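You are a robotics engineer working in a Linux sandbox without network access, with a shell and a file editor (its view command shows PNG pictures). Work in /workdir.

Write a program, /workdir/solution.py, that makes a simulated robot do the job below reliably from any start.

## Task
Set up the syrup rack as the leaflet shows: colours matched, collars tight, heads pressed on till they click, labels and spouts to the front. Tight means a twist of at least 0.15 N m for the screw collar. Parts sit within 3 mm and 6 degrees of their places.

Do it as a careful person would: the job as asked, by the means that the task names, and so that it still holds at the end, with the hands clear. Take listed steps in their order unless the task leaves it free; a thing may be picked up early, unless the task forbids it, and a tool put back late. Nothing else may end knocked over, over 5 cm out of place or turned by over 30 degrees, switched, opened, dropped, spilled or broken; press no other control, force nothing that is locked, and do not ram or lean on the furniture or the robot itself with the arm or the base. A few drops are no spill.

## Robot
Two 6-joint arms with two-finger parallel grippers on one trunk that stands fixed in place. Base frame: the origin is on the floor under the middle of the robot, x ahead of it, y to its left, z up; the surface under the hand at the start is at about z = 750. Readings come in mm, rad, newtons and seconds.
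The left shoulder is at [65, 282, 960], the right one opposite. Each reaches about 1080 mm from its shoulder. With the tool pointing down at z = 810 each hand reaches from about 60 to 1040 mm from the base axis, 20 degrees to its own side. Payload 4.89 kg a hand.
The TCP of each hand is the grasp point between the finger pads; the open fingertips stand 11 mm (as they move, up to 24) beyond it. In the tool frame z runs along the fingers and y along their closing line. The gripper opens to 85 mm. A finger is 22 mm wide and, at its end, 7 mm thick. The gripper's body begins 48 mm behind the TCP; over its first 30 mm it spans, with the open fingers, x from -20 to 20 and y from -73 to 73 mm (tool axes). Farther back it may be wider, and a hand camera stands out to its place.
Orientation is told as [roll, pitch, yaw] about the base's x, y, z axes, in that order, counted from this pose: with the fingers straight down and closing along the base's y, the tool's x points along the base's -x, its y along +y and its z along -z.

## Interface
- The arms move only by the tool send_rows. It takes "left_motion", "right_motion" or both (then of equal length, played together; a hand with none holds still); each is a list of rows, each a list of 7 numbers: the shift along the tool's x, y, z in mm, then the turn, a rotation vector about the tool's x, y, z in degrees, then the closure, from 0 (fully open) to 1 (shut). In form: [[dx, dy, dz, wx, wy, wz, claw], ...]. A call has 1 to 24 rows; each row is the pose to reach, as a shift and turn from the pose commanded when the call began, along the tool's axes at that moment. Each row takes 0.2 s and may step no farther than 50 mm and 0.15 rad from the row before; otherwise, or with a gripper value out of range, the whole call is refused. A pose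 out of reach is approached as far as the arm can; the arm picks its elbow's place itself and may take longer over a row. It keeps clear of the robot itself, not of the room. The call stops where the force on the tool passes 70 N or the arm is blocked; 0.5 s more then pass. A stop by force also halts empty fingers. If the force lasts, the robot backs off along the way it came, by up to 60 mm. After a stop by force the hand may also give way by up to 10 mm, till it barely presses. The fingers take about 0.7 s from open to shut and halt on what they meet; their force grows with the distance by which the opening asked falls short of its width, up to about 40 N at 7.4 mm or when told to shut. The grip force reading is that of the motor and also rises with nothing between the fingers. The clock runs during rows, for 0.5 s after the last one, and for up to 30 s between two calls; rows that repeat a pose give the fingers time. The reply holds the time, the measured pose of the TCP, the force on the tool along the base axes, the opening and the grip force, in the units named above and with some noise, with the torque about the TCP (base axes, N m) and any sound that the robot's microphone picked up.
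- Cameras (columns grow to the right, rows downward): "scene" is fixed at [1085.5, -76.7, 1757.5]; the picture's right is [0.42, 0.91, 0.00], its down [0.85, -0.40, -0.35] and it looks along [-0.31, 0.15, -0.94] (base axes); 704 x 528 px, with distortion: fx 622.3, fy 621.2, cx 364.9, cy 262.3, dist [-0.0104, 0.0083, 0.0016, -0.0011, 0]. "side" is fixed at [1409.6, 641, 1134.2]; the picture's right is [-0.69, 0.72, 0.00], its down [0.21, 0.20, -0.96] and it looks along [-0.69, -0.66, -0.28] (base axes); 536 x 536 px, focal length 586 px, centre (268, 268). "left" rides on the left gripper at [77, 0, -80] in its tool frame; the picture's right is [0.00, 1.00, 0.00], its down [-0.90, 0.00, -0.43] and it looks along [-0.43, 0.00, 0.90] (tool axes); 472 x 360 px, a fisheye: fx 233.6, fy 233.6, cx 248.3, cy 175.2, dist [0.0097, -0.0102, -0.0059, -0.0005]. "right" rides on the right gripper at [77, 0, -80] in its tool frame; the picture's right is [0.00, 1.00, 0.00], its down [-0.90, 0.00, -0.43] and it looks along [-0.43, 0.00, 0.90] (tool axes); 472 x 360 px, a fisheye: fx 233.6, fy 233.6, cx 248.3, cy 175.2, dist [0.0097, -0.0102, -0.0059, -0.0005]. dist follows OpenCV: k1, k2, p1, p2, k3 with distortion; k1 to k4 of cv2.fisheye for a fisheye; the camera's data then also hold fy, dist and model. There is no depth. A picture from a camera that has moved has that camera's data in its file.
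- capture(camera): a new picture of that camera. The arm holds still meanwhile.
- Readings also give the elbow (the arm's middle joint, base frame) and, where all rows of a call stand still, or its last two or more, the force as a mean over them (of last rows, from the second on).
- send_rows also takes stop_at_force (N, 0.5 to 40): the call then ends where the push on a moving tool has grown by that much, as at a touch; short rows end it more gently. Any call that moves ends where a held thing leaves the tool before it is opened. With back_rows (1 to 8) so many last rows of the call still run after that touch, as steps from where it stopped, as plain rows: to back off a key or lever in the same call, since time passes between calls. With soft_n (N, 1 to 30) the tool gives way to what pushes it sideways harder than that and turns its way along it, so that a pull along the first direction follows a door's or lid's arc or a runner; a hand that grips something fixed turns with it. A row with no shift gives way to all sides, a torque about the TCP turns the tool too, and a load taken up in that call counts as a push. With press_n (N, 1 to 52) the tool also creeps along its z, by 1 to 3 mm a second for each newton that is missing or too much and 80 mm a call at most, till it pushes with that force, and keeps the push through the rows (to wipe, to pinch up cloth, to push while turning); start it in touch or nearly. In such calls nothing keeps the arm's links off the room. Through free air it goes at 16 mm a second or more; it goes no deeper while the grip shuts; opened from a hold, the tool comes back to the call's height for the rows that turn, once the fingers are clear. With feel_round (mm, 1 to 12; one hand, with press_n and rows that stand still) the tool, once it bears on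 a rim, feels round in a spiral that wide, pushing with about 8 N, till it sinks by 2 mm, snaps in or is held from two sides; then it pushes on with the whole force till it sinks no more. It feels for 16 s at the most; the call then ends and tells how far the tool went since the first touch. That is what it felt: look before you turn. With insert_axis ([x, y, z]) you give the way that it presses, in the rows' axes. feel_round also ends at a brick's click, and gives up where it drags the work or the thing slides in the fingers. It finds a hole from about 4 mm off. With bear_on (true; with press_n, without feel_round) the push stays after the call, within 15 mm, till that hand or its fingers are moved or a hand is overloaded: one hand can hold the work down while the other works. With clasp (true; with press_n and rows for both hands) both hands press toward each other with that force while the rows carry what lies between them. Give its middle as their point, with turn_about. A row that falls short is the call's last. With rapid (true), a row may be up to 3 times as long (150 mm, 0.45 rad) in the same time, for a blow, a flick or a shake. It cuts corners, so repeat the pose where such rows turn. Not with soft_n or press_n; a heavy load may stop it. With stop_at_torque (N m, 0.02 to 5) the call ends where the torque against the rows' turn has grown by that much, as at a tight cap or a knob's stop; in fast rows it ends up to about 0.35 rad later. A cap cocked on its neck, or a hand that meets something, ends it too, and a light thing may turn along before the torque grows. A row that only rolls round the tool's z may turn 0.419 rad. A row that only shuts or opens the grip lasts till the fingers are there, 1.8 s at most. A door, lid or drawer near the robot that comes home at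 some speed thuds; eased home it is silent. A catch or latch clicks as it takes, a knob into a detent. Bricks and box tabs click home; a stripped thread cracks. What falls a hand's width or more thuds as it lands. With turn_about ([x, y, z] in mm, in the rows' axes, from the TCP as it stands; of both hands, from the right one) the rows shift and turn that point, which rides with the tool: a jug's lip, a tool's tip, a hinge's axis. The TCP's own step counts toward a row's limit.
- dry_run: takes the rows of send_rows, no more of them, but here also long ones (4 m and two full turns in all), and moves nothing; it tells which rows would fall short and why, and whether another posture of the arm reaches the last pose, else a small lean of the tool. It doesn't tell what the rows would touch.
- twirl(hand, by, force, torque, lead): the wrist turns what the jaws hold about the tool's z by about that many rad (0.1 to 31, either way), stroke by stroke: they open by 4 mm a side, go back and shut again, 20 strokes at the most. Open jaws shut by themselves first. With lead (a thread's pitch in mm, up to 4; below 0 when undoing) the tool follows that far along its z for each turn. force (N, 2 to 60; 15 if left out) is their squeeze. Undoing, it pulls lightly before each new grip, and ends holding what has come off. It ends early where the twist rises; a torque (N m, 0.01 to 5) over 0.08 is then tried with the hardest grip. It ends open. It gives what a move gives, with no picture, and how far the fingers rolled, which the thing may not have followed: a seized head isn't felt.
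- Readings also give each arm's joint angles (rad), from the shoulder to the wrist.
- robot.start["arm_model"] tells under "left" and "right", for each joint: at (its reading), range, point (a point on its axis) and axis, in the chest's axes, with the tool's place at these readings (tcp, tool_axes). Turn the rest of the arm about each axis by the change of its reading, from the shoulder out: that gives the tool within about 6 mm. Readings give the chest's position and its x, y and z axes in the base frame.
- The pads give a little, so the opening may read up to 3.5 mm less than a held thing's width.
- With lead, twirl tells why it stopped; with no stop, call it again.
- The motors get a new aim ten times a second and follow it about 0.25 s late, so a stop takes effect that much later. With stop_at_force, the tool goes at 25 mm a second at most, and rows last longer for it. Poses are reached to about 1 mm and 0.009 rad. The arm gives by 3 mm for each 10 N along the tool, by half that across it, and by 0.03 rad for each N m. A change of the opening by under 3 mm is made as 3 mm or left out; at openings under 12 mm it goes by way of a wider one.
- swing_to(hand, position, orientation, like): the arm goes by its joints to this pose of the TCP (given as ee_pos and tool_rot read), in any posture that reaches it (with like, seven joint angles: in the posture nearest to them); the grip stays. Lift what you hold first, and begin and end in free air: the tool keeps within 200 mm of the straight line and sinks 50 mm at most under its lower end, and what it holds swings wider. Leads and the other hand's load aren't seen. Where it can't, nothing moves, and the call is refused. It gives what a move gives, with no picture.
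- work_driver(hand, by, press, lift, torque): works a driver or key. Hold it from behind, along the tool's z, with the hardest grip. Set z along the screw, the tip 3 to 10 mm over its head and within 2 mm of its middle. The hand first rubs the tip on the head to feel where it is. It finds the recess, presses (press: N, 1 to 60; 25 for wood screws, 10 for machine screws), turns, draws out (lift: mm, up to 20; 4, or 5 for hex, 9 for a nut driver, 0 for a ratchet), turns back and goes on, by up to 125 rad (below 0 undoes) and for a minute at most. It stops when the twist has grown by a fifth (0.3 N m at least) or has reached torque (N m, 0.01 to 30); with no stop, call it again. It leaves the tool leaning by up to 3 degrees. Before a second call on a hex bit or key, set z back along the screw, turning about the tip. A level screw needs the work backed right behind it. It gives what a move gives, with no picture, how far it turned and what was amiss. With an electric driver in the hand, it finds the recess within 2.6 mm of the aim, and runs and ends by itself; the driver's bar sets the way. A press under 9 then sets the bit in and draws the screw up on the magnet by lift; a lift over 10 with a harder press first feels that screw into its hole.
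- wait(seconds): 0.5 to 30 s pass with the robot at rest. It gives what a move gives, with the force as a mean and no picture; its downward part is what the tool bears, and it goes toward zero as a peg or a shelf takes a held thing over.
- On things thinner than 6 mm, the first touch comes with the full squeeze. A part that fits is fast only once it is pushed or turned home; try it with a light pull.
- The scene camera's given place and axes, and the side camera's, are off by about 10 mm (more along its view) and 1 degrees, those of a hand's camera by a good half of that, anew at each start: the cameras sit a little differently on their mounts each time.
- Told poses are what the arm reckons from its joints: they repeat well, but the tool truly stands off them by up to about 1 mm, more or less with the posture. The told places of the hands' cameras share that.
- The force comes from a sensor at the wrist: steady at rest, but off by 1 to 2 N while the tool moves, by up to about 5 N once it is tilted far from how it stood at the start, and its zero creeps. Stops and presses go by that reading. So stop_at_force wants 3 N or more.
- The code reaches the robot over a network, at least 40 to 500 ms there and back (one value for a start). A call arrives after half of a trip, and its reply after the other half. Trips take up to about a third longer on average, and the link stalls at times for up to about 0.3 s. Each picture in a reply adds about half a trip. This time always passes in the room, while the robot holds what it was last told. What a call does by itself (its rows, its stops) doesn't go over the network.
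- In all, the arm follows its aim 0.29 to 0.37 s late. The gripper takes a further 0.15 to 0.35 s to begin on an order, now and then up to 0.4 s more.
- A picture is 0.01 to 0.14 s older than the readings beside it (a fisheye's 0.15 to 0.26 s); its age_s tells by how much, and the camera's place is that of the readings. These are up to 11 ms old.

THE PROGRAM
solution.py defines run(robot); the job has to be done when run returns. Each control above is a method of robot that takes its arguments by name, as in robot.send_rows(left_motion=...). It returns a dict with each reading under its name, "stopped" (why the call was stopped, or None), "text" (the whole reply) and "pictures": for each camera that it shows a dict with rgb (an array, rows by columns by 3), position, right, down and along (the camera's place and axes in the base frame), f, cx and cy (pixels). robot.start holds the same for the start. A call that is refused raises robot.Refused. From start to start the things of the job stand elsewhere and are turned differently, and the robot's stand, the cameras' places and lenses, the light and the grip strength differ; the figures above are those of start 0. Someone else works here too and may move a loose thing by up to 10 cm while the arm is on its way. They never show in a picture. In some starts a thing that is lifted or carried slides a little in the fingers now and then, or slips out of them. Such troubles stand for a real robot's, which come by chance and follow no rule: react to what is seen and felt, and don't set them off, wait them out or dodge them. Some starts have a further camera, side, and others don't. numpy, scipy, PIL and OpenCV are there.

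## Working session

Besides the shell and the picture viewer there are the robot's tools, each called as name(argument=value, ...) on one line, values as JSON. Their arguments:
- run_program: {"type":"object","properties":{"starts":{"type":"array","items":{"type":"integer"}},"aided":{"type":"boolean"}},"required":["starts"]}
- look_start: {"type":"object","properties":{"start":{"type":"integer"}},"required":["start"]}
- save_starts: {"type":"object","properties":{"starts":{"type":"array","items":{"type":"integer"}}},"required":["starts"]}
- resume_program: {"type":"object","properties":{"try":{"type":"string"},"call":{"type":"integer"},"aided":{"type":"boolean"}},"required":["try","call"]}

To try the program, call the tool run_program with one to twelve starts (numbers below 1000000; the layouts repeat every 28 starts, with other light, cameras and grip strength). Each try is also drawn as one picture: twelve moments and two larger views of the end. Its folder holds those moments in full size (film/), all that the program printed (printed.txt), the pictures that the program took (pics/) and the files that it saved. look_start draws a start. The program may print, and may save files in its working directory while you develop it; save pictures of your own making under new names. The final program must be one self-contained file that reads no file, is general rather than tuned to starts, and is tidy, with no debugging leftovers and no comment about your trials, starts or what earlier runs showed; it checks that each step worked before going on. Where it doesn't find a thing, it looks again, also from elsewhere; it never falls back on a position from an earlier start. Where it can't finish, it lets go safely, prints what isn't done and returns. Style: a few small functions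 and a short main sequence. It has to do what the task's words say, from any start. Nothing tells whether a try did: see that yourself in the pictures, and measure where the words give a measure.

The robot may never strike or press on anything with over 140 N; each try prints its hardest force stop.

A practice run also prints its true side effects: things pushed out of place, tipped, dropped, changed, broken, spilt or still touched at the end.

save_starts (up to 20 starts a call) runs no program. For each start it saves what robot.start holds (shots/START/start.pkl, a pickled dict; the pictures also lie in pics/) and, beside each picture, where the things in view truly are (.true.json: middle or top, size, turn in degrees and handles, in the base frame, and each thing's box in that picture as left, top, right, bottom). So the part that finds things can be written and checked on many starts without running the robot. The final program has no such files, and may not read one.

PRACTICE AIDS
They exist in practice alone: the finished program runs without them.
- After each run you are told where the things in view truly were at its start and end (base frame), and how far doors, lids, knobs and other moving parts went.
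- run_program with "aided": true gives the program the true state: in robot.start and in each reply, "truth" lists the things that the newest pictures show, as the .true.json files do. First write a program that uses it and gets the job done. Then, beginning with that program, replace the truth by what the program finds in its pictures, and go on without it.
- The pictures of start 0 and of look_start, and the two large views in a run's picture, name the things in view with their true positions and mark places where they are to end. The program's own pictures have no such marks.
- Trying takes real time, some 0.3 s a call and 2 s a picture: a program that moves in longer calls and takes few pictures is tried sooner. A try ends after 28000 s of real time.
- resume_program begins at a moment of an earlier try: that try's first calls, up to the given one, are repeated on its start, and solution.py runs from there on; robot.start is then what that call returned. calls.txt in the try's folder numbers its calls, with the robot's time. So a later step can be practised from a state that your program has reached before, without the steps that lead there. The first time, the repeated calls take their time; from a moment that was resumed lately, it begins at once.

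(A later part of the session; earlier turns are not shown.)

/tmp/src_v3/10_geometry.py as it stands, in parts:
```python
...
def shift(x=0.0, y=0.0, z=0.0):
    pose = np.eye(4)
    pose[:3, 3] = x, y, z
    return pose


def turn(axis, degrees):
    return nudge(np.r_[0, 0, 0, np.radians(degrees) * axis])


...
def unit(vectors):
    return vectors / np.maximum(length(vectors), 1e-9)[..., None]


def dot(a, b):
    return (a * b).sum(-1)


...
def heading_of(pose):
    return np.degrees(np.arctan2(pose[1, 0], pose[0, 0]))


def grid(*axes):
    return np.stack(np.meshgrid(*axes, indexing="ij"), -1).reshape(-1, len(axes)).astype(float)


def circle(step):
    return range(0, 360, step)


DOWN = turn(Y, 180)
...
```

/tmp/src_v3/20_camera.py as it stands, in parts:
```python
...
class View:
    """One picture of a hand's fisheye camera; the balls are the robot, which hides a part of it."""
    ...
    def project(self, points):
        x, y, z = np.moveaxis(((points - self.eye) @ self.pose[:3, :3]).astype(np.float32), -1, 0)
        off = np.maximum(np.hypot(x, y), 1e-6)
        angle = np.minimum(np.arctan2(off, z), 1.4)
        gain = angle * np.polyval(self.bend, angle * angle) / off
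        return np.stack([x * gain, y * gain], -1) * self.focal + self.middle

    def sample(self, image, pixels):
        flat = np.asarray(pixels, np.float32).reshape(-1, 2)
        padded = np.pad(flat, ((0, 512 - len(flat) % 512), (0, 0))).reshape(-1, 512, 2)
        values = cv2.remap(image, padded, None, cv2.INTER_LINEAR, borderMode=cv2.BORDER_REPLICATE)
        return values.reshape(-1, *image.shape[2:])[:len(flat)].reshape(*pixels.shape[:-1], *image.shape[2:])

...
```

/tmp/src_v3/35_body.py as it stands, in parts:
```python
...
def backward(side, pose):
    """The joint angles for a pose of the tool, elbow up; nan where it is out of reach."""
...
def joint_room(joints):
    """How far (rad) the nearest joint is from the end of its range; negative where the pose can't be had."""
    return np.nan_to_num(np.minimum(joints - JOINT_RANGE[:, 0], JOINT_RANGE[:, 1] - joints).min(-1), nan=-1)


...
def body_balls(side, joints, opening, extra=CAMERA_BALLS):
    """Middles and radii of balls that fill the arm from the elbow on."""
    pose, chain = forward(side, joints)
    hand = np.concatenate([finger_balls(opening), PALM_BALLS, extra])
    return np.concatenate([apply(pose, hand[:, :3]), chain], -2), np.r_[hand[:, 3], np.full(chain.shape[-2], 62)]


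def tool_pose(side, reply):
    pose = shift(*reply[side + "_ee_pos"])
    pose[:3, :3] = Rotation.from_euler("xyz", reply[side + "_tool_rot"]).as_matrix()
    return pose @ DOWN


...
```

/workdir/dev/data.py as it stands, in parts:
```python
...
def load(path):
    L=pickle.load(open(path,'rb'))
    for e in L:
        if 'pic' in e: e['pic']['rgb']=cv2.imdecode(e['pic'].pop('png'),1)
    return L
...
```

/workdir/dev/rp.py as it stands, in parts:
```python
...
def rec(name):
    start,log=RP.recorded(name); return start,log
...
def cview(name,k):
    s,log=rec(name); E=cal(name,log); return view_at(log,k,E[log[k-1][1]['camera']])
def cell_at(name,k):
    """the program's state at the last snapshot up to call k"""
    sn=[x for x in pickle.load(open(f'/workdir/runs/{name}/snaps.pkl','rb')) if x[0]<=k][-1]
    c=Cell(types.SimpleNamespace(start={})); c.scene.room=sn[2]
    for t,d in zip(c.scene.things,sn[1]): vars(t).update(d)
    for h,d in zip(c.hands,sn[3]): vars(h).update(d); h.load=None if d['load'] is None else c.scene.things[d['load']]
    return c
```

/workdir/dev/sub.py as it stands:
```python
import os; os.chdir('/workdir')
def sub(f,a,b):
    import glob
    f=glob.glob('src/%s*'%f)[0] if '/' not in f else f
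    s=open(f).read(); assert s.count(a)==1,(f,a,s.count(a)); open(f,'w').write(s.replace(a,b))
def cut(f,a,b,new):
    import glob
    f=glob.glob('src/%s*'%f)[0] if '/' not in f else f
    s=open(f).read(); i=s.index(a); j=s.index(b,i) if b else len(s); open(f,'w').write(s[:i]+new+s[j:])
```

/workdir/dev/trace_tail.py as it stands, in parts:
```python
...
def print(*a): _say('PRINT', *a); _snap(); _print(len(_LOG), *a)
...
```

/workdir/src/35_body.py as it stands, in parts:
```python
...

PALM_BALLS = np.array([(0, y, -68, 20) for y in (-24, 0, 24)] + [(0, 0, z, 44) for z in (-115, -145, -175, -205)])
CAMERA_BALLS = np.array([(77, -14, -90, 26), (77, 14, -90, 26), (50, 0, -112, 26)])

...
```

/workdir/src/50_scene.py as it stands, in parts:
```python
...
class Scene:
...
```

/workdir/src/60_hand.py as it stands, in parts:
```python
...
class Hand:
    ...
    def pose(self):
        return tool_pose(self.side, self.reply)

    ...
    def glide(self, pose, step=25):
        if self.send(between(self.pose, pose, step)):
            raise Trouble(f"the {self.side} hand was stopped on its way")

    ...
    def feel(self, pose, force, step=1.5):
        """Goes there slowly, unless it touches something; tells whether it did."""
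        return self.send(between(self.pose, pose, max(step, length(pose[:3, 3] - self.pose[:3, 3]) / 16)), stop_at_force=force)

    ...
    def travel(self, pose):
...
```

```bash
cd /workdir && python3 - <<'E'
exec(open('/workdir/dev/rp.py').read())
v = cview('018_start128', 326)
c = cell_at('018_start128', 326)
for t in v.truth: print(t['name'], t['centre'], t.get('yaw'), t.get('tilt'), t.get('size'))
for t in c.scene.things:
    if t.kind in('head','board'): print(t, t.pose[:3,3].round(1), round(heading_of(t.pose)))
print(v.tool.round(2))
cv2.imwrite('/workdir/view/a.png', cv2.resize(v.rgb[...,::-1], None, fx=2, fy=2))
st, L = rec('018_start128')
print(L[327][2]['text'][:900])
E
```

```text
syrup rack [734.0, -29.0, 768.0] -141.0 0 [230.0, 86.0, 36.0]
vanilla flask [790.0, 15.0, 827.0] -141.0 0 [50.0, 50.0, 138.0]
cream pump [790.0, 15.0, 858.0] 44.0 0 [26.0, 26.0, 160.0]
caramel flask [734.0, -29.0, 827.0] -141.0 0 [50.0, 50.0, 138.0]
orange pump [734.0, -28.0, 858.0] 14.0 0 [26.0, 26.0, 160.0]
mint flask [677.0, -74.0, 827.0] -140.0 0 [50.0, 50.0, 138.0]
green pump [677.0, -74.0, 858.0] -71.0 0 [26.0, 26.0, 160.0]
screw collar [677.0, -74.0, 892.0] 112.0 0 [35.0, 35.0, 20.0]
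cream pump head [727.0, 340.0, 768.0] 46.0 0 [25.0, 53.0, 25.0]
screw collar [790.0, 15.0, 892.0] 126.0 0 [35.0, 35.0, 20.0]
orange pump head [746.0, 188.0, 768.0] 90.0 0 [25.0, 53.0, 25.0]
screw collar [734.0, -29.0, 892.0] 42.0 0 [35.0, 35.0, 20.0]
green pump head [747.0, 260.0, 768.0] 90.0 0 [25.0, 53.0, 25.0]
wide draining board [733.0, 260.0, 814.0] 90.0 0 [230.0, 250.0, 128.0]
saucer [466.0, 474.0, 761.0] -102.0 0 [155.0, 155.0, 23.0]
coffee cup [416.0, 290.0, 784.0] -180.0 0 [133.0, 104.0, 69.0]
board [731.5 261.5 756. ] 0
green head [731.1 260.9 768.5] 90
orange head [731.1 188.8 768.5] 90
cream head [715.7 350.3 768.5] 47
[[  0.97  -0.26  -0.   715.5 ]
 [ -0.26  -0.97   0.   350.8 ]
 [ -0.     0.    -1.   865.4 ]
 [  0.     0.     0.     1.  ]]
time_s: 1051.4
left_ee_pos: [719.1, 349.5, 794.4]
left_tool_rot: [0.0, -0.002, 2.866]
left_wrist_force: [0.1, -1.1, 0.9]
left_mean force: [-0.78, -0.94, 7.36]
left_wrist_torque: [0.17, 0.02, 0.01]
left_gripper_width: 46.0
left_grasp_force: 0.1
left_joint angles: [-0.098, 0.651, 0.0, 1.649, 2.299, 1.571, 2.77]
left_elbow: [317.0, 438.1, 1297.9]
right_ee_pos: [420.0, -519.4, 1130.7]
right_tool_rot: [0.002, 0.003, -0.004]
right_wrist_force: [0.3, -0.4, 0.3]
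right_mean force: [0.2, -0.48, 0.32]
right_wrist_torque: [0.03, 0.01, 0.0]
right_gripper_width: 68.4
right_grasp_force: 0.1
right_joint angles: [-0.635, -0.34, 0.0, 1.88, 1.536, 1.573, -0.632]
right_elbow: [-50.1, -330.1, 1361.0]
left joints allow a turn about the tool's z of: [5.76, -0.175]
chest position: [-0.1, -0.0, 960.0]
chest axes: [[1.0, 0.0, 0.0], [0.0, 1.0, 0.0], [0.0, 0.0, 1.0]]
stopped in row 15 (left hand): the force on the 
```

View /workdir/view/a.png

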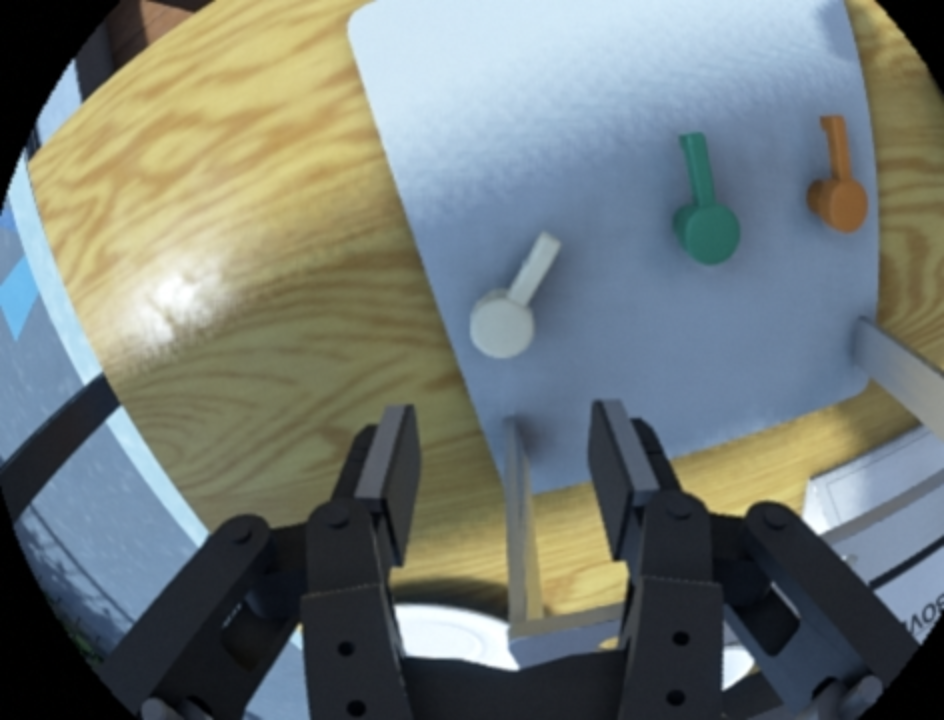

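```bash
cd /workdir && cp -r src backups/src_v4 && cat src/10_geometry.py src/20_camera.py src/30_shapes.py src/35_body.py src/50_scene.py src/60_hand.py > solution.py && cat >> solution.py <<'E'

def run(robot):
    np.set_printoptions(precision=2, suppress=True)
    h = Hand(robot, "left", None); h.opening = 46
    def rd(tag):
        r = robot.wait(seconds=0.5); h.reply = r
        print(tag, r["left_ee_pos"], "F", r["left_wrist_force"], "T", r["left_wrist_torque"])
    P = h.pose; rd("free")
    print(h.feel(shift(z=-60) @ P, 6, 5)); rd("touch")
    h.glide(shift(z=-4) @ h.pose); rd("press")
    for c in ("scene", "left"):
        robot.capture(camera=c)
    h.glide(shift(z=60) @ h.pose)
    def at(x, y, z, hd): return shift(x, y, z) @ turn(Z, hd + 180) @ DOWN
    h.opening = 0
    h.glide(at(740, 305, 880, -6))
    h.feel(at(690, 305, 880, -6), 4, 3); h.feel(at(660, 305, 880, -6), 4, 1); rd("finger edge")
    h.glide(at(760, 305, 880, -6))
    for hd in (-6, -30, -60, -90):
        for z in (830, 815, 805, 798, 792, 784):
            h.glide(at(765, 305, z, hd))
            t = h.feel(at(690, 305, z, hd), 4, 2)
            print(hd, "depth", 878 - z, t, h.pose[:3, 3], h.reply.get("left_mean force"))
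            h.glide(at(765, 305, z, hd))
        h.glide(at(765, 305, 850, hd))
E
```

```text
(no output)
```

resume_program(try="018_start128", call=327, aided=true)

```text
start 128: the program ran to its end; ended at 1319 s after 89 calls; force stops 0; side effects: none; picture: runs/019_start128/film.png
truly, at the start (base frame, mm): syrup rack middle [734.0, -29.0, 768.0], turned -141.0 degrees; vanilla flask middle [850.0, -297.0, 825.0], turned 103.0 degrees; cream pump middle [645.0, 260.0, 840.0], turned 90.0 degrees; caramel flask middle [611.0, -297.0, 825.0], turned -151.0 degrees; orange pump middle [645.0, 332.0, 840.0], turned 90.0 degrees; mint flask middle [716.0, -264.0, 825.0], turned 115.0 degrees; green pump middle [645.0, 188.0, 840.0], turned 90.0 degrees; screw collar middle [815.0, 188.0, 766.0], turned 90.0 degrees; cream pump head middle [724.0, 339.0, 768.0], turned 46.0 degrees; screw collar middle [815.0, 260.0, 766.0], turned 90.0 degrees; orange pump head middle [744.0, 188.0, 768.0], turned 90.0 degrees; screw collar middle [805.0, 344.0, 766.0], turned 10.0 degrees; green pump head middle [744.0, 260.0, 768.0], turned 90.0 degrees; narrow draining board middle [717.0, -288.0, 753.0], turned 87.0 degrees; coffee cup middle [416.0, 290.0, 784.0], turned -180.0 degrees; leaflet middle [454.0, -29.0, 883.0], turned 91.0 degrees
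truly, at the end (base frame, mm): syrup rack middle [734.0, -29.0, 768.0], turned -141.0 degrees; vanilla flask middle [790.0, 15.0, 827.0], turned -141.0 degrees; cream pump middle [790.0, 15.0, 858.0], turned 44.0 degrees; caramel flask middle [734.0, -29.0, 827.0], turned -141.0 degrees; orange pump middle [734.0, -28.0, 858.0], turned 14.0 degrees; mint flask middle [677.0, -74.0, 827.0], turned -140.0 degrees; green pump middle [677.0, -74.0, 858.0], turned -71.0 degrees; screw collar middle [677.0, -74.0, 892.0], turned 112.0 degrees; cream pump head middle [682.0, 350.0, 768.0], turned 54.0 degrees; screw collar middle [790.0, 15.0, 892.0], turned 126.0 degrees; orange pump head middle [722.0, 202.0, 768.0], turned 98.0 degrees; screw collar middle [734.0, -29.0, 892.0], turned 42.0 degrees; green pump head middle [712.0, 274.0, 768.0], turned 97.0 degrees; wide draining board middle [699.0, 272.0, 814.0], turned 97.0 degrees; coffee cup middle [416.0, 290.0, 784.0], turned -180.0 degrees; saucer middle [466.0, 474.0, 761.0], turned -102.0 degrees
free [718.2, 349.2, 850.6] F [0.3, -0.7, 1.1] T [0.1, 0.06, 0.03]
True
touch [717.9, 349.2, 794.8] F [-0.6, -1.1, 2.5] T [0.14, 0.0, 0.03]
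press [717.7, 349.2, 791.7] F [-0.4, -0.5, 2.6] T [0.08, 0.03, 0.02]
finger edge [675.6, 305.2, 879.7] F [0.3, -0.8, 1.0] T [0.11, 0.04, 0.01]
-6 depth 48 False [690.2 305.2 829.9] [0.39, -0.92, 0.68]
-6 depth 63 False [690.  305.3 814.9] [0.23, -0.64, 1.11]
-6 depth 73 False [689.9 305.2 805.5] [0.41, -0.73, 0.59]
-6 depth 80 False [690.1 305.6 798. ] [0.42, -0.8, 0.43]
-6 depth 86 True [716.3 305.4 791.9] None
-6 depth 94 True [712.  305.3 784. ] None
-30 depth 48 True [690.8 305.  830.3] [2.9, -1.25, 1.67]
-30 depth 63 True [694.6 305.7 815.8] [3.37, -0.92, 2.04]
-30 depth 73 False [691.1 304.9 804.7] [1.74, -0.9, 0.45]
-30 depth 80 False [690.6 304.7 797.3] [0.23, -1.07, 1.05]
-30 depth 86 True [697.6 305.9 792.2] None
-30 depth 94 True [694.2 304.5 784.2] None
-60 depth 48 False [690.1 304.9 829.7] [0.79, -0.77, 1.29]
-60 depth 63 True [697.2 305.2 814.9] None
-60 depth 73 False [690.6 304.9 804.6] [2.33, -0.54, 0.14]
-60 depth 80 False [690.1 304.1 797.3] [0.5, -0.83, 0.86]
-60 depth 86 False [690.3 305.5 792. ] [0.36, -0.45, 0.78]
-60 depth 94 False [690.6 305.2 784.1] [0.46, -0.76, 0.26]
-90 depth 48 False [690.  305.  830.4] [0.41, -1.05, 0.98]
-90 depth 63 True [692.7 305.6 815.6] [3.74, -0.7, 1.7]
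-90 depth 73 False [690.6 305.7 804.4] [0.19, -1.07, 0.79]
-90 depth 80 False [690.  304.9 797.8] [0.52, -0.58, 0.54]
-90 depth 86 False [690.  304.3 791.9] [0.3, -0.62, 0.64]
-90 depth 94 False [690.6 304.7 784.1] [0.25, -0.83, 0.6]
```

```bash
cd /workdir && ls runs/019_start128/pics | head; python3 - <<'E'
import cv2, numpy as np, glob
a = cv2.imread('/workdir/start0/pics/000_side.png')
fs = sorted(glob.glob('/workdir/runs/019_start128/pics/*scene.png'))
b = cv2.imread(fs[-1])
a = cv2.resize(a[0:330, 100:500], None, fx=2.2, fy=2.2, interpolation=cv2.INTER_CUBIC)
b = cv2.resize(b[100:430, 400:704], None, fx=2.2, fy=2.2, interpolation=cv2.INTER_CUBIC)
cv2.imwrite('/workdir/view/a.png', np.hstack([a, b]))
E
```

```text
380_scene.json
380_scene.png
381_left.json
381_left.png
```

View /workdir/view/a.png

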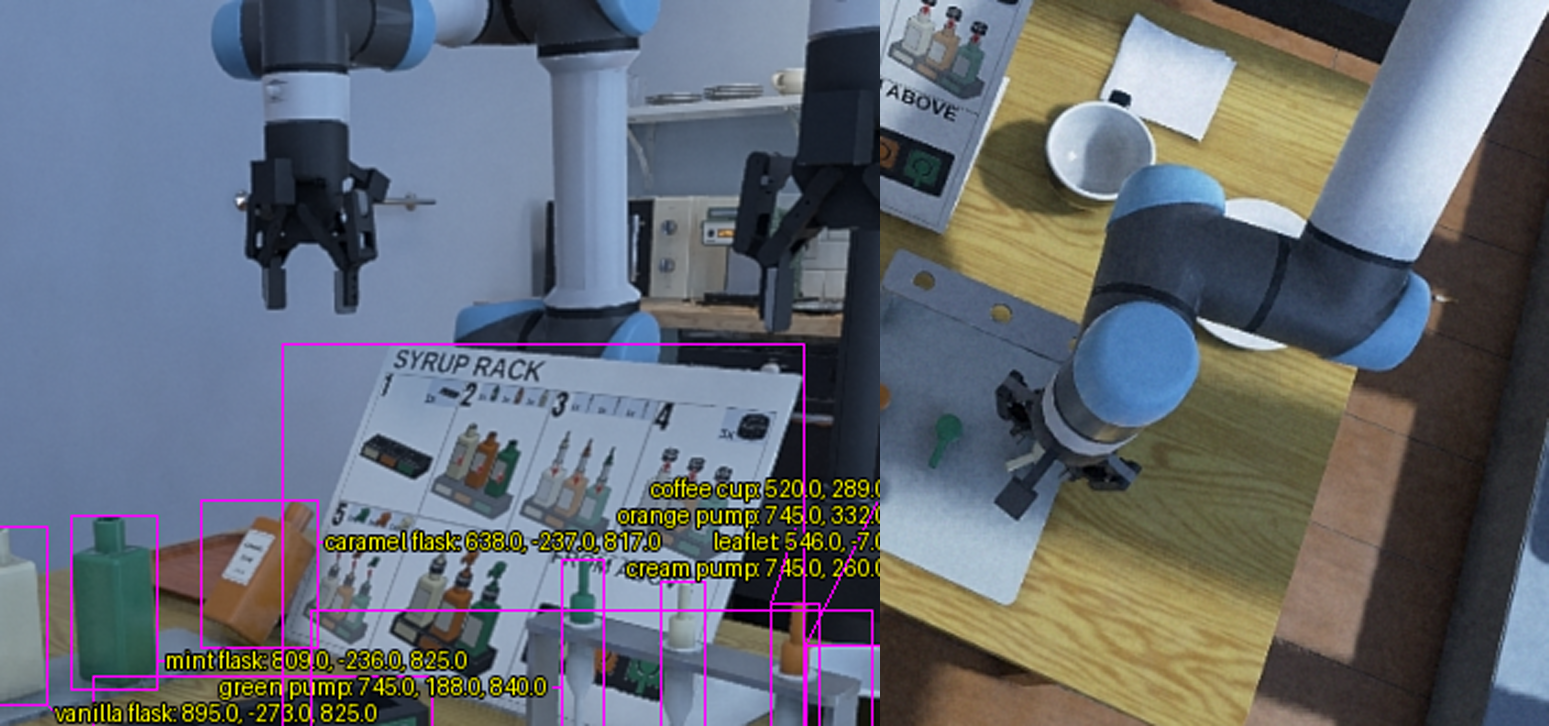

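```bash
cd /workdir && cat src/10_geometry.py src/20_camera.py src/30_shapes.py src/35_body.py src/50_scene.py src/60_hand.py > solution.py && cat >> solution.py <<'E'

def run(robot):
    import pickle
    sc = Scene()
    R, L = Hand(robot, "right", sc), Hand(robot, "left", sc); R.other, L.other = L, R
    L.opening = 46
    L.glide(shift(680, 230, 1130) @ DOWN)
    R.glide(shift(z=100) @ R.pose)
    # camera looks along +y at the left hand
    eye = np.array([680, -70, 1220.])
    best = None
    for spin in range(0, 360, 15):
        P = shift(*eye) @ turn(X, -90) @ turn(Z, spin) @ turn(Y, 25.5) @ shift(-77, 0, 80)
        j = backward("right", P); room = joint_room(j)
        if best is None or room > best[0]: best = room, P, j
    print(best)
    R.travel(best[1])
    out = []
    for a in (0, 45, 90, -45, -90):
        L.glide(shift(680, 230, 1130) @ turn(Z, a) @ DOWN)
        robot.wait(seconds=0.6)
        p = robot.capture(camera="right")["pictures"]["right"]
        out.append((p, {k: v for k, v in L.reply.items() if k != "pictures"}))
    pickle.dump(out, open("hand.pkl", "wb"))
E
```

```text
(no output)
```

run_program(starts=[0], aided=true)

```text
start 0: the program ran to its end; ended at 41 s after 20 calls; force stops 0; side effects: none; picture: runs/020_start0/film.png
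truly, at the start (base frame, mm): syrup rack middle [838.0, -17.0, 768.0], turned 161.0 degrees; vanilla flask middle [895.0, -273.0, 825.0], turned 0.0 degrees; cream pump middle [745.0, 260.0, 840.0], turned 90.0 degrees; caramel flask middle [638.0, -237.0, 817.0], turned 85.0 degrees; orange pump middle [745.0, 332.0, 840.0], turned 90.0 degrees; mint flask middle [809.0, -236.0, 825.0], turned 16.0 degrees; green pump middle [745.0, 188.0, 840.0], turned 90.0 degrees; screw collar middle [915.0, 188.0, 766.0], turned 90.0 degrees; cream pump head middle [844.0, 332.0, 768.0], turned 90.0 degrees; screw collar middle [915.0, 260.0, 766.0], turned 90.0 degrees; orange pump head middle [844.0, 188.0, 768.0], turned 90.0 degrees; screw collar middle [915.0, 332.0, 766.0], turned 90.0 degrees; green pump head middle [844.0, 260.0, 768.0], turned 90.0 degrees; coffee cup middle [520.0, 289.0, 784.0], turned 178.0 degrees; leaflet middle [546.0, -7.0, 883.0], turned 89.0 degrees; wide draining board middle [830.0, 260.0, 814.0], turned 90.0 degrees
truly, at the end (base frame, mm): syrup rack middle [838.0, -17.0, 768.0], turned 161.0 degrees; vanilla flask middle [895.0, -273.0, 825.0], turned 0.0 degrees; cream pump middle [745.0, 260.0, 840.0], turned 90.0 degrees; caramel flask middle [638.0, -237.0, 817.0], turned 85.0 degrees; orange pump middle [745.0, 332.0, 840.0], turned 90.0 degrees; mint flask middle [809.0, -236.0, 825.0], turned 16.0 degrees; green pump middle [745.0, 188.0, 840.0], turned 90.0 degrees; screw collar middle [915.0, 188.0, 766.0], turned 90.0 degrees; cream pump head middle [844.0, 332.0, 768.0], turned 90.0 degrees; screw collar middle [915.0, 260.0, 766.0], turned 90.0 degrees; orange pump head middle [844.0, 188.0, 768.0], turned 90.0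 degrees; screw collar middle [915.0, 332.0, 766.0], turned 90.0 degrees; green pump head middle [844.0, 260.0, 768.0], turned 90.0 degrees; coffee cup middle [520.0, 289.0, 784.0], turned 178.0 degrees; wide draining board middle [830.0, 260.0, 814.0], turned 90.0 degrees; leaflet middle [546.0, -7.0, 883.0], turned 89.0 degrees
(np.float64(0.2502572070765545), array([[ 9.02585284e-01,  0.00000000e+00,  4.30511097e-01,
         6.44941821e+02],
       [-4.30511097e-01,  6.12323400e-17,  9.02585284e-01,
         3.53561772e+01],
       [-2.63612018e-17, -1.00000000e+00,  5.52674090e-17,
         1.22000000e+03],
       [ 0.00000000e+00,  0.00000000e+00,  0.00000000e+00,
         1.00000000e+00]]), array([ 0.20519825,  0.47255038,  1.68926211,  3.73260882,  0.65025721,
       -1.57079633]))
```

```bash
cd /workdir && cat > dev/handview.py <<'E'
exec(open('/workdir/dev/rp.py').read())
out = pickle.load(open('/workdir/runs/020_start0/hand.pkl','rb'))
ims=[]
for p, r in out[:5:1]:
    v = View(p, (np.zeros((0,3)), np.zeros(0)), np.zeros(6))
    T = tool_pose('left', r)
    # orthographic-like resample on the plane through the tool axis facing the camera
    d = unit((T[:3,3]-v.eye)*[1,1,0]); u = np.cross(d, Z)
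    g = grid(np.arange(260,-40,-0.5), np.arange(-110,110,0.5))
    pts = T[:3,3] + g[:,:1]*Z + g[:,1:]*u
    im = v.sample(v.rgb, v.project(pts)).reshape(600,440,3)[...,::-1].copy()
    im = (255*(im/255.)**0.55).astype(np.uint8)
    for k in range(0,260,20): cv2.putText(im,str(k),(0,int((260-k)*2)+4),0,0.35,(0,0,255)); cv2.line(im,(22,(260-k)*2),(30,(260-k)*2),(0,0,255))
    for k in range(-100,101,20): cv2.putText(im,str(k),(int((k+110)*2)-10,595),0,0.35,(0,0,255)); cv2.line(im,((k+110)*2,570),((k+110)*2,582),(0,0,255))
    m, rad = body_balls('left', backward('left', T), 46)
    for c, q in zip(m, rad):
        w = c - v.eye; s = dot(T[:3,3]-v.eye, d)/dot(w,d); e = v.eye + w*s - T[:3,3]
        if s>0 and q<60: cv2.circle(im,(int((dot(e,u)+110)*2),int((260-e[2])*2)),int(q*2*s),(0,255,0),1)
    ims.append(im); print(T[:3,0].round(2), u.round(2))
cv2.imwrite('/workdir/view/a.png', np.hstack([ims[0],ims[1],ims[2],ims[4]]))
E
python3 dev/handview.py
```

```text
[-1.  0. -0.] [ 1.  0. -0.]
[-0.71 -0.71 -0.  ] [ 1.  0. -0.]
[ 0.01 -1.   -0.  ] [ 1.  0. -0.]
[-0.71  0.71  0.  ] [ 1.  0. -0.]
[-0.  1.  0.] [ 1.  0. -0.]
```

View /workdir/view/a.png

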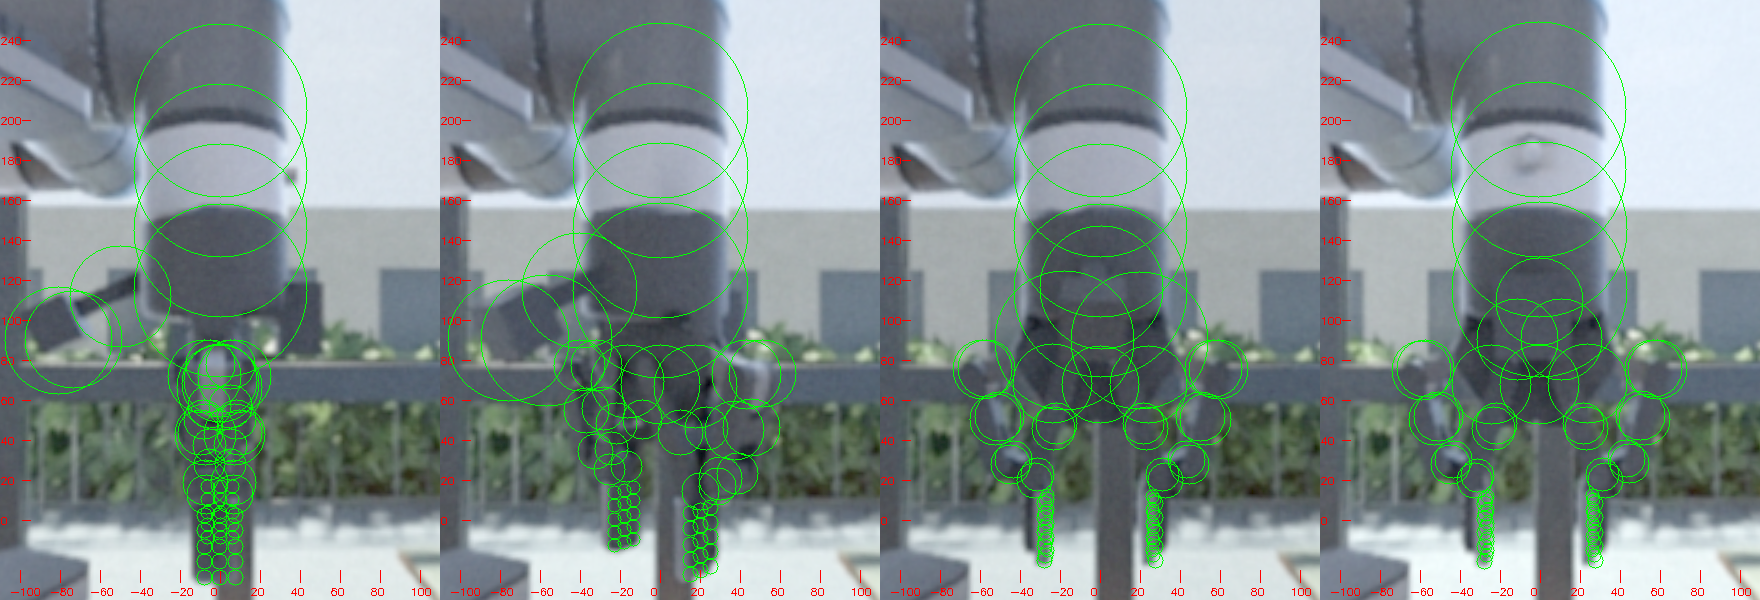

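```bash
cd /workdir && python3 - <<'E'
exec(open('/workdir/dev/sub.py').read())
sub('35', '''PALM_BALLS = np.array([(0, y, -68, 20) for y in (-24, 0, 24)] + [(0, 0, z, 44) for z in (-115, -145, -175, -205)])''',
'''PALM_BALLS = np.array([(0, y, -68, 20) for y in (-24, 0, 24)] + [(0, 0, z, 44) for z in (-115, -145, -175, -205)]
                      + [(-44, y, z, 15) for y in (-8, 8) for z in (-94, -110)])''')
E
for s in 114 129; do echo == $s; grep -E '!!|PRINT|STAGED' runs/018_start$s/trace.txt | sed 's/  */ /g' | cut -c1-150 | awk '$1>300' | head -48; done
```

```text
== 114
309 PRINT the fingers did not get the cream head
326 PRINT the fingers did not get the cream head
343 PRINT the fingers did not get the cream head
360 PRINT the fingers did not get the cream head
377 PRINT the fingers did not get the cream head
394 PRINT the fingers did not get the cream head
422 PRINT the cream head has to be taken anew
487 STAGED drop of orange head
490 !! MOVED orange pump head [746. 293. 854.] -> [657. 276. 768.] yaw 89.0 112.0 tilt 22 180 in tool [12. -7.1 22.2] [-26.3 60.2 120.3]
491 PRINT the orange head slipped out of the fingers
522 STAGED drop of green head
525 !! MOVED green pump head [747. 372. 888.] -> [739. 375. 766.] yaw -150.0 -135.0 tilt 21 57 in tool [-13.6 5.5 22.5] [ 28.5 16.6 136.9]
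526 PRINT the green head slipped out of the fingers
526 PRINT no hand has a free grip on the orange head
538 PRINT no hand has a free grip on the orange head
549 PRINT no hand has a free grip on the orange head
561 PRINT no hand has a free grip on the orange head
572 PRINT no hand has a free grip on the orange head
583 PRINT no hand has a free grip on the orange head
594 PRINT no hand has a free grip on the orange head
605 PRINT no hand has a free grip on the orange head
624 !! MOVED green pump head [739. 375. 766.] -> [736. 385. 768.] yaw -135.0 -108.0 tilt 57 66 in tool [-4.1 -0.2 19.3] [-2.9 13.2 27.3]
625 !! MOVED green pump head [736. 385. 768.] -> [734. 383. 765.] yaw -108.0 -111.0 tilt 66 76 in tool [-2.9 13.2 27.3] [-1.7 11.5 31.2]
626 PRINT the fingers did not get the green head
645 !! MOVED green pump head [734. 383. 765.] -> [732. 392. 770.] yaw -111.0 -62.0 tilt 76 90 in tool [ 3.3 -0.2 19.5] [ 4. -12.1 26.8]
646 !! MOVED green pump head [732. 392. 770.] -> [732. 390. 766.] yaw -62.0 -59.0 tilt 90 91 in tool [ 4. -12.1 26.8] [ 3.6 -9.9 31.8]
647 PRINT the fingers did not get the green head
664 !! MOVED green pump head [732. 390. 766.] -> [728. 389. 766.] yaw -59.0 -49.0 tilt 91 94 in tool [ 7.5 13. 25.8] [11.2 13.8 27.7]
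671 !! MOVED green pump head [ 606. -260. 760.] -> [ 607. -257. 759.] yaw -22.0 -83.0 tilt 93 76 in tool [10.3 13.6 28.3] [ 7.1 14.4 28.7]
672 PRINT the green head has to be taken anew
700 PRINT the green head has to be taken anew
739 PRINT Not done: the orange set, from its head on.
== 129
304 STAGED drop of cream head
307 !! MOVED cream pump head [808. 280. 862.] -> [795. 221. 766.] yaw 94.0 173.0 tilt 18 94 in tool [-11.8 -6.7 18.3] [ 4.3 -20.9 129.6]
308 PRINT the cream head slipped out of the fingers
328 !! MOVED cream pump head [795. 221. 766.] -> [822. 244. 765.] yaw 174.0 -26.0 tilt 94 84 in tool [-3. 0.4 21.8] [41.5 11.9 33. ]
328 !! MOVED green pump head [791. 198. 768.] -> [789. 193. 766.] yaw -46.0 -46.0 tilt 0 21 in tool [-23.3 7.5 31.1] [-12. 6.2 61.1]
328 PRINT the cream head slipped out of the fingers
344 !! MOVED cream pump head [823. 245. 765.] -> [832. 236. 766.] yaw -3.0 -36.0 tilt 76 85 in tool [-2.3 0.5 19. ] [ -0.2 -13.3 27.6]
346 PRINT the fingers did not get the cream head
364 !! MOVED cream pump head [833. 237. 765.] -> [842. 230. 770.] yaw -2.0 -49.0 tilt 76 88 in tool [-2.2 -0.1 19.3] [ -1.9 -12.3 27. ]
365 !! MOVED cream pump head [842. 230. 770.] -> [842. 231. 765.] yaw -49.0 -2.0 tilt 88 76 in tool [ -1.9 -12.3 27. ] [ -2.3 -11.3 32.3]
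366 PRINT the fingers did not get the cream head
383 !! MOVED cream pump head [842. 231. 765.] -> [848. 224. 774.] yaw -2.0 -53.0 tilt 76 90 in tool [-0.7 -0.6 19.8] [ 1.3 -9.4 24.7]
384 !! MOVED cream pump head [848. 224. 774.] -> [846. 229. 765.] yaw -53.0 -4.0 tilt 90 76 in tool [ 1.3 -9.4 24.7] [-0.3 -2.7 35.2]
385 PRINT the fingers did not get the cream head
404 !! MOVED cream pump head [846. 229. 765.] -> [855. 222. 770.] yaw -4.0 -57.0 tilt 76 90 in tool [-0.6 0.2 19.5] [ 0.5 -11.8 27.3]
405 !! MOVED cream pump head [855. 222. 770.] -> [855. 223. 765.] yaw -57.0 -4.0 tilt 90 76 in tool [ 0.5 -11.8 27.3] [ 0.1 -10.3 32.4]
406 PRINT the fingers did not get the cream head
424 !! MOVED cream pump head [855. 223. 765.] -> [864. 217. 774.] yaw -4.0 -57.0 tilt 76 90 in tool [-1.1 0.1 20.4] [ -0.6 -10.5 26.8]
425 !! MOVED cream pump head [864. 217. 774.] -> [862. 221. 765.] yaw -57.0 -3.0 tilt 90 76 in tool [ -0.6 -10.5 26.8] [ 0.7 -4.5 36.2]
426 PRINT the fingers did not get the cream head
444 !! MOVED cream pump head [862. 221. 765.] -> [871. 212. 769.] yaw -3.0 -55.0 tilt 76 90 in tool [-0.8 0.5 20.5] [ 0.6 -12.1 27.5]
445 !! MOVED cream pump head [871. 212. 769.] -> [871. 214. 765.] yaw -55.0 -3.0 tilt 90 76 in tool [ 0.6 -12.1 27.5] [ -0.7 -10.2 30.7]
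446 PRINT the fingers did not get the cream head
464 !! MOVED cream pump head [871. 214. 765.] -> [879. 207. 771.] yaw -3.0 -56.0 tilt 76 90 in tool [-0.6 1.1 19.9] [ 3.4 -10.8 27.6]
465 !! MOVED cream pump head [879. 207. 771.] -> [878. 209. 765.] yaw -56.0 -1.0 tilt 90 76 in tool [ 3.4 -10.8 27.6] [ 5. -7.6 34.6]
466 PRINT the fingers did not get the cream head
491 PRINT the cream head has to be taken anew
501 STAGED drop of orange head
504 !! MOVED orange pump head [810. 134. 872.] -> [816. 133. 765.] yaw 87.0 55.0 tilt 23 76 in tool [11.5 6.4 21.8] [ -3.8 -25.2 123.1]
505 PRINT the orange head slipped out of the fingers
522 !! MOVED orange pump head [816. 133. 765.] -> [827. 136. 770.] yaw 55.0 6.0 tilt 76 90 in tool [ 1. -0.3 20.2] [ 1.8 12.4 27.6]
523 !! MOVED orange pump head [827. 136. 770.] -> [825. 138. 765.] yaw 6.0 55.0 tilt 90 76 in tool [ 1.8 12.4 27.6] [ 3.4 10.8 32.7]
524 PRINT the fingers did not get the orange head
541 !! MOVED orange pump head [825. 138. 765.] -> [838. 139. 767.] yaw 55.0 4.0 tilt 76 91 in tool [ 1.9 -0.4 20.6] [ 1. 12.5 27.3]
543 PRINT the fingers did not get the orange head
567 PRINT the orange head has to be taken anew
587 !! MOVED orange pump head [658. 466. 760.] -> [666. 475. 762.] yaw 25.0 32.0 tilt 94 94 in tool [-2.4 1. 19.9] [ -1.7 -12.1 29.4]
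589 PRINT the fingers did not get the orange head
606 !! MOVED orange pump head [668. 476. 760.] -> [676. 484. 767.] yaw 28.0 15.0 tilt 94 105 in tool [-1.4 1.3 19.8] [ -1.5 -11.7 27. ]
607 !! MOVED orange pump head [676. 484. 767.] -> [671. 493. 759.] yaw 15.0 84.0 tilt 105 76 in tool [ -1.5 -11.7 27. ] [ -7.9 -14. 38.8]
608 PRINT the fingers did not get the orange head
634 PRINT the orange head has to be taken anew
682 STAGED drop of green head
685 !! MOVED green pump head [803. 195. 857.] -> [878. 247. 768.] yaw -46.0 -70.0 tilt 27 180 in tool [-14.9 2.2 23.9] [ 58.3 -7.7 127.8]
686 PRINT the green head slipped out of the fingers
720 PRINT the green head has to be taken anew
740 !! MOVED green pump head [659. 455. 760.] -> [668. 456. 765.] yaw -34.0 -16.0 tilt 94 90 in tool [-1.9 -1. 19.3] [ -0.9 -11. 29.2]
741 !! MOVED green pump head [668. 456. 765.] -> [672. 457. 759.] yaw -16.0 31.0 tilt 90 76 in tool [ -0.9 -11. 29.2] [ 0.1 -14.1 36.4]
```

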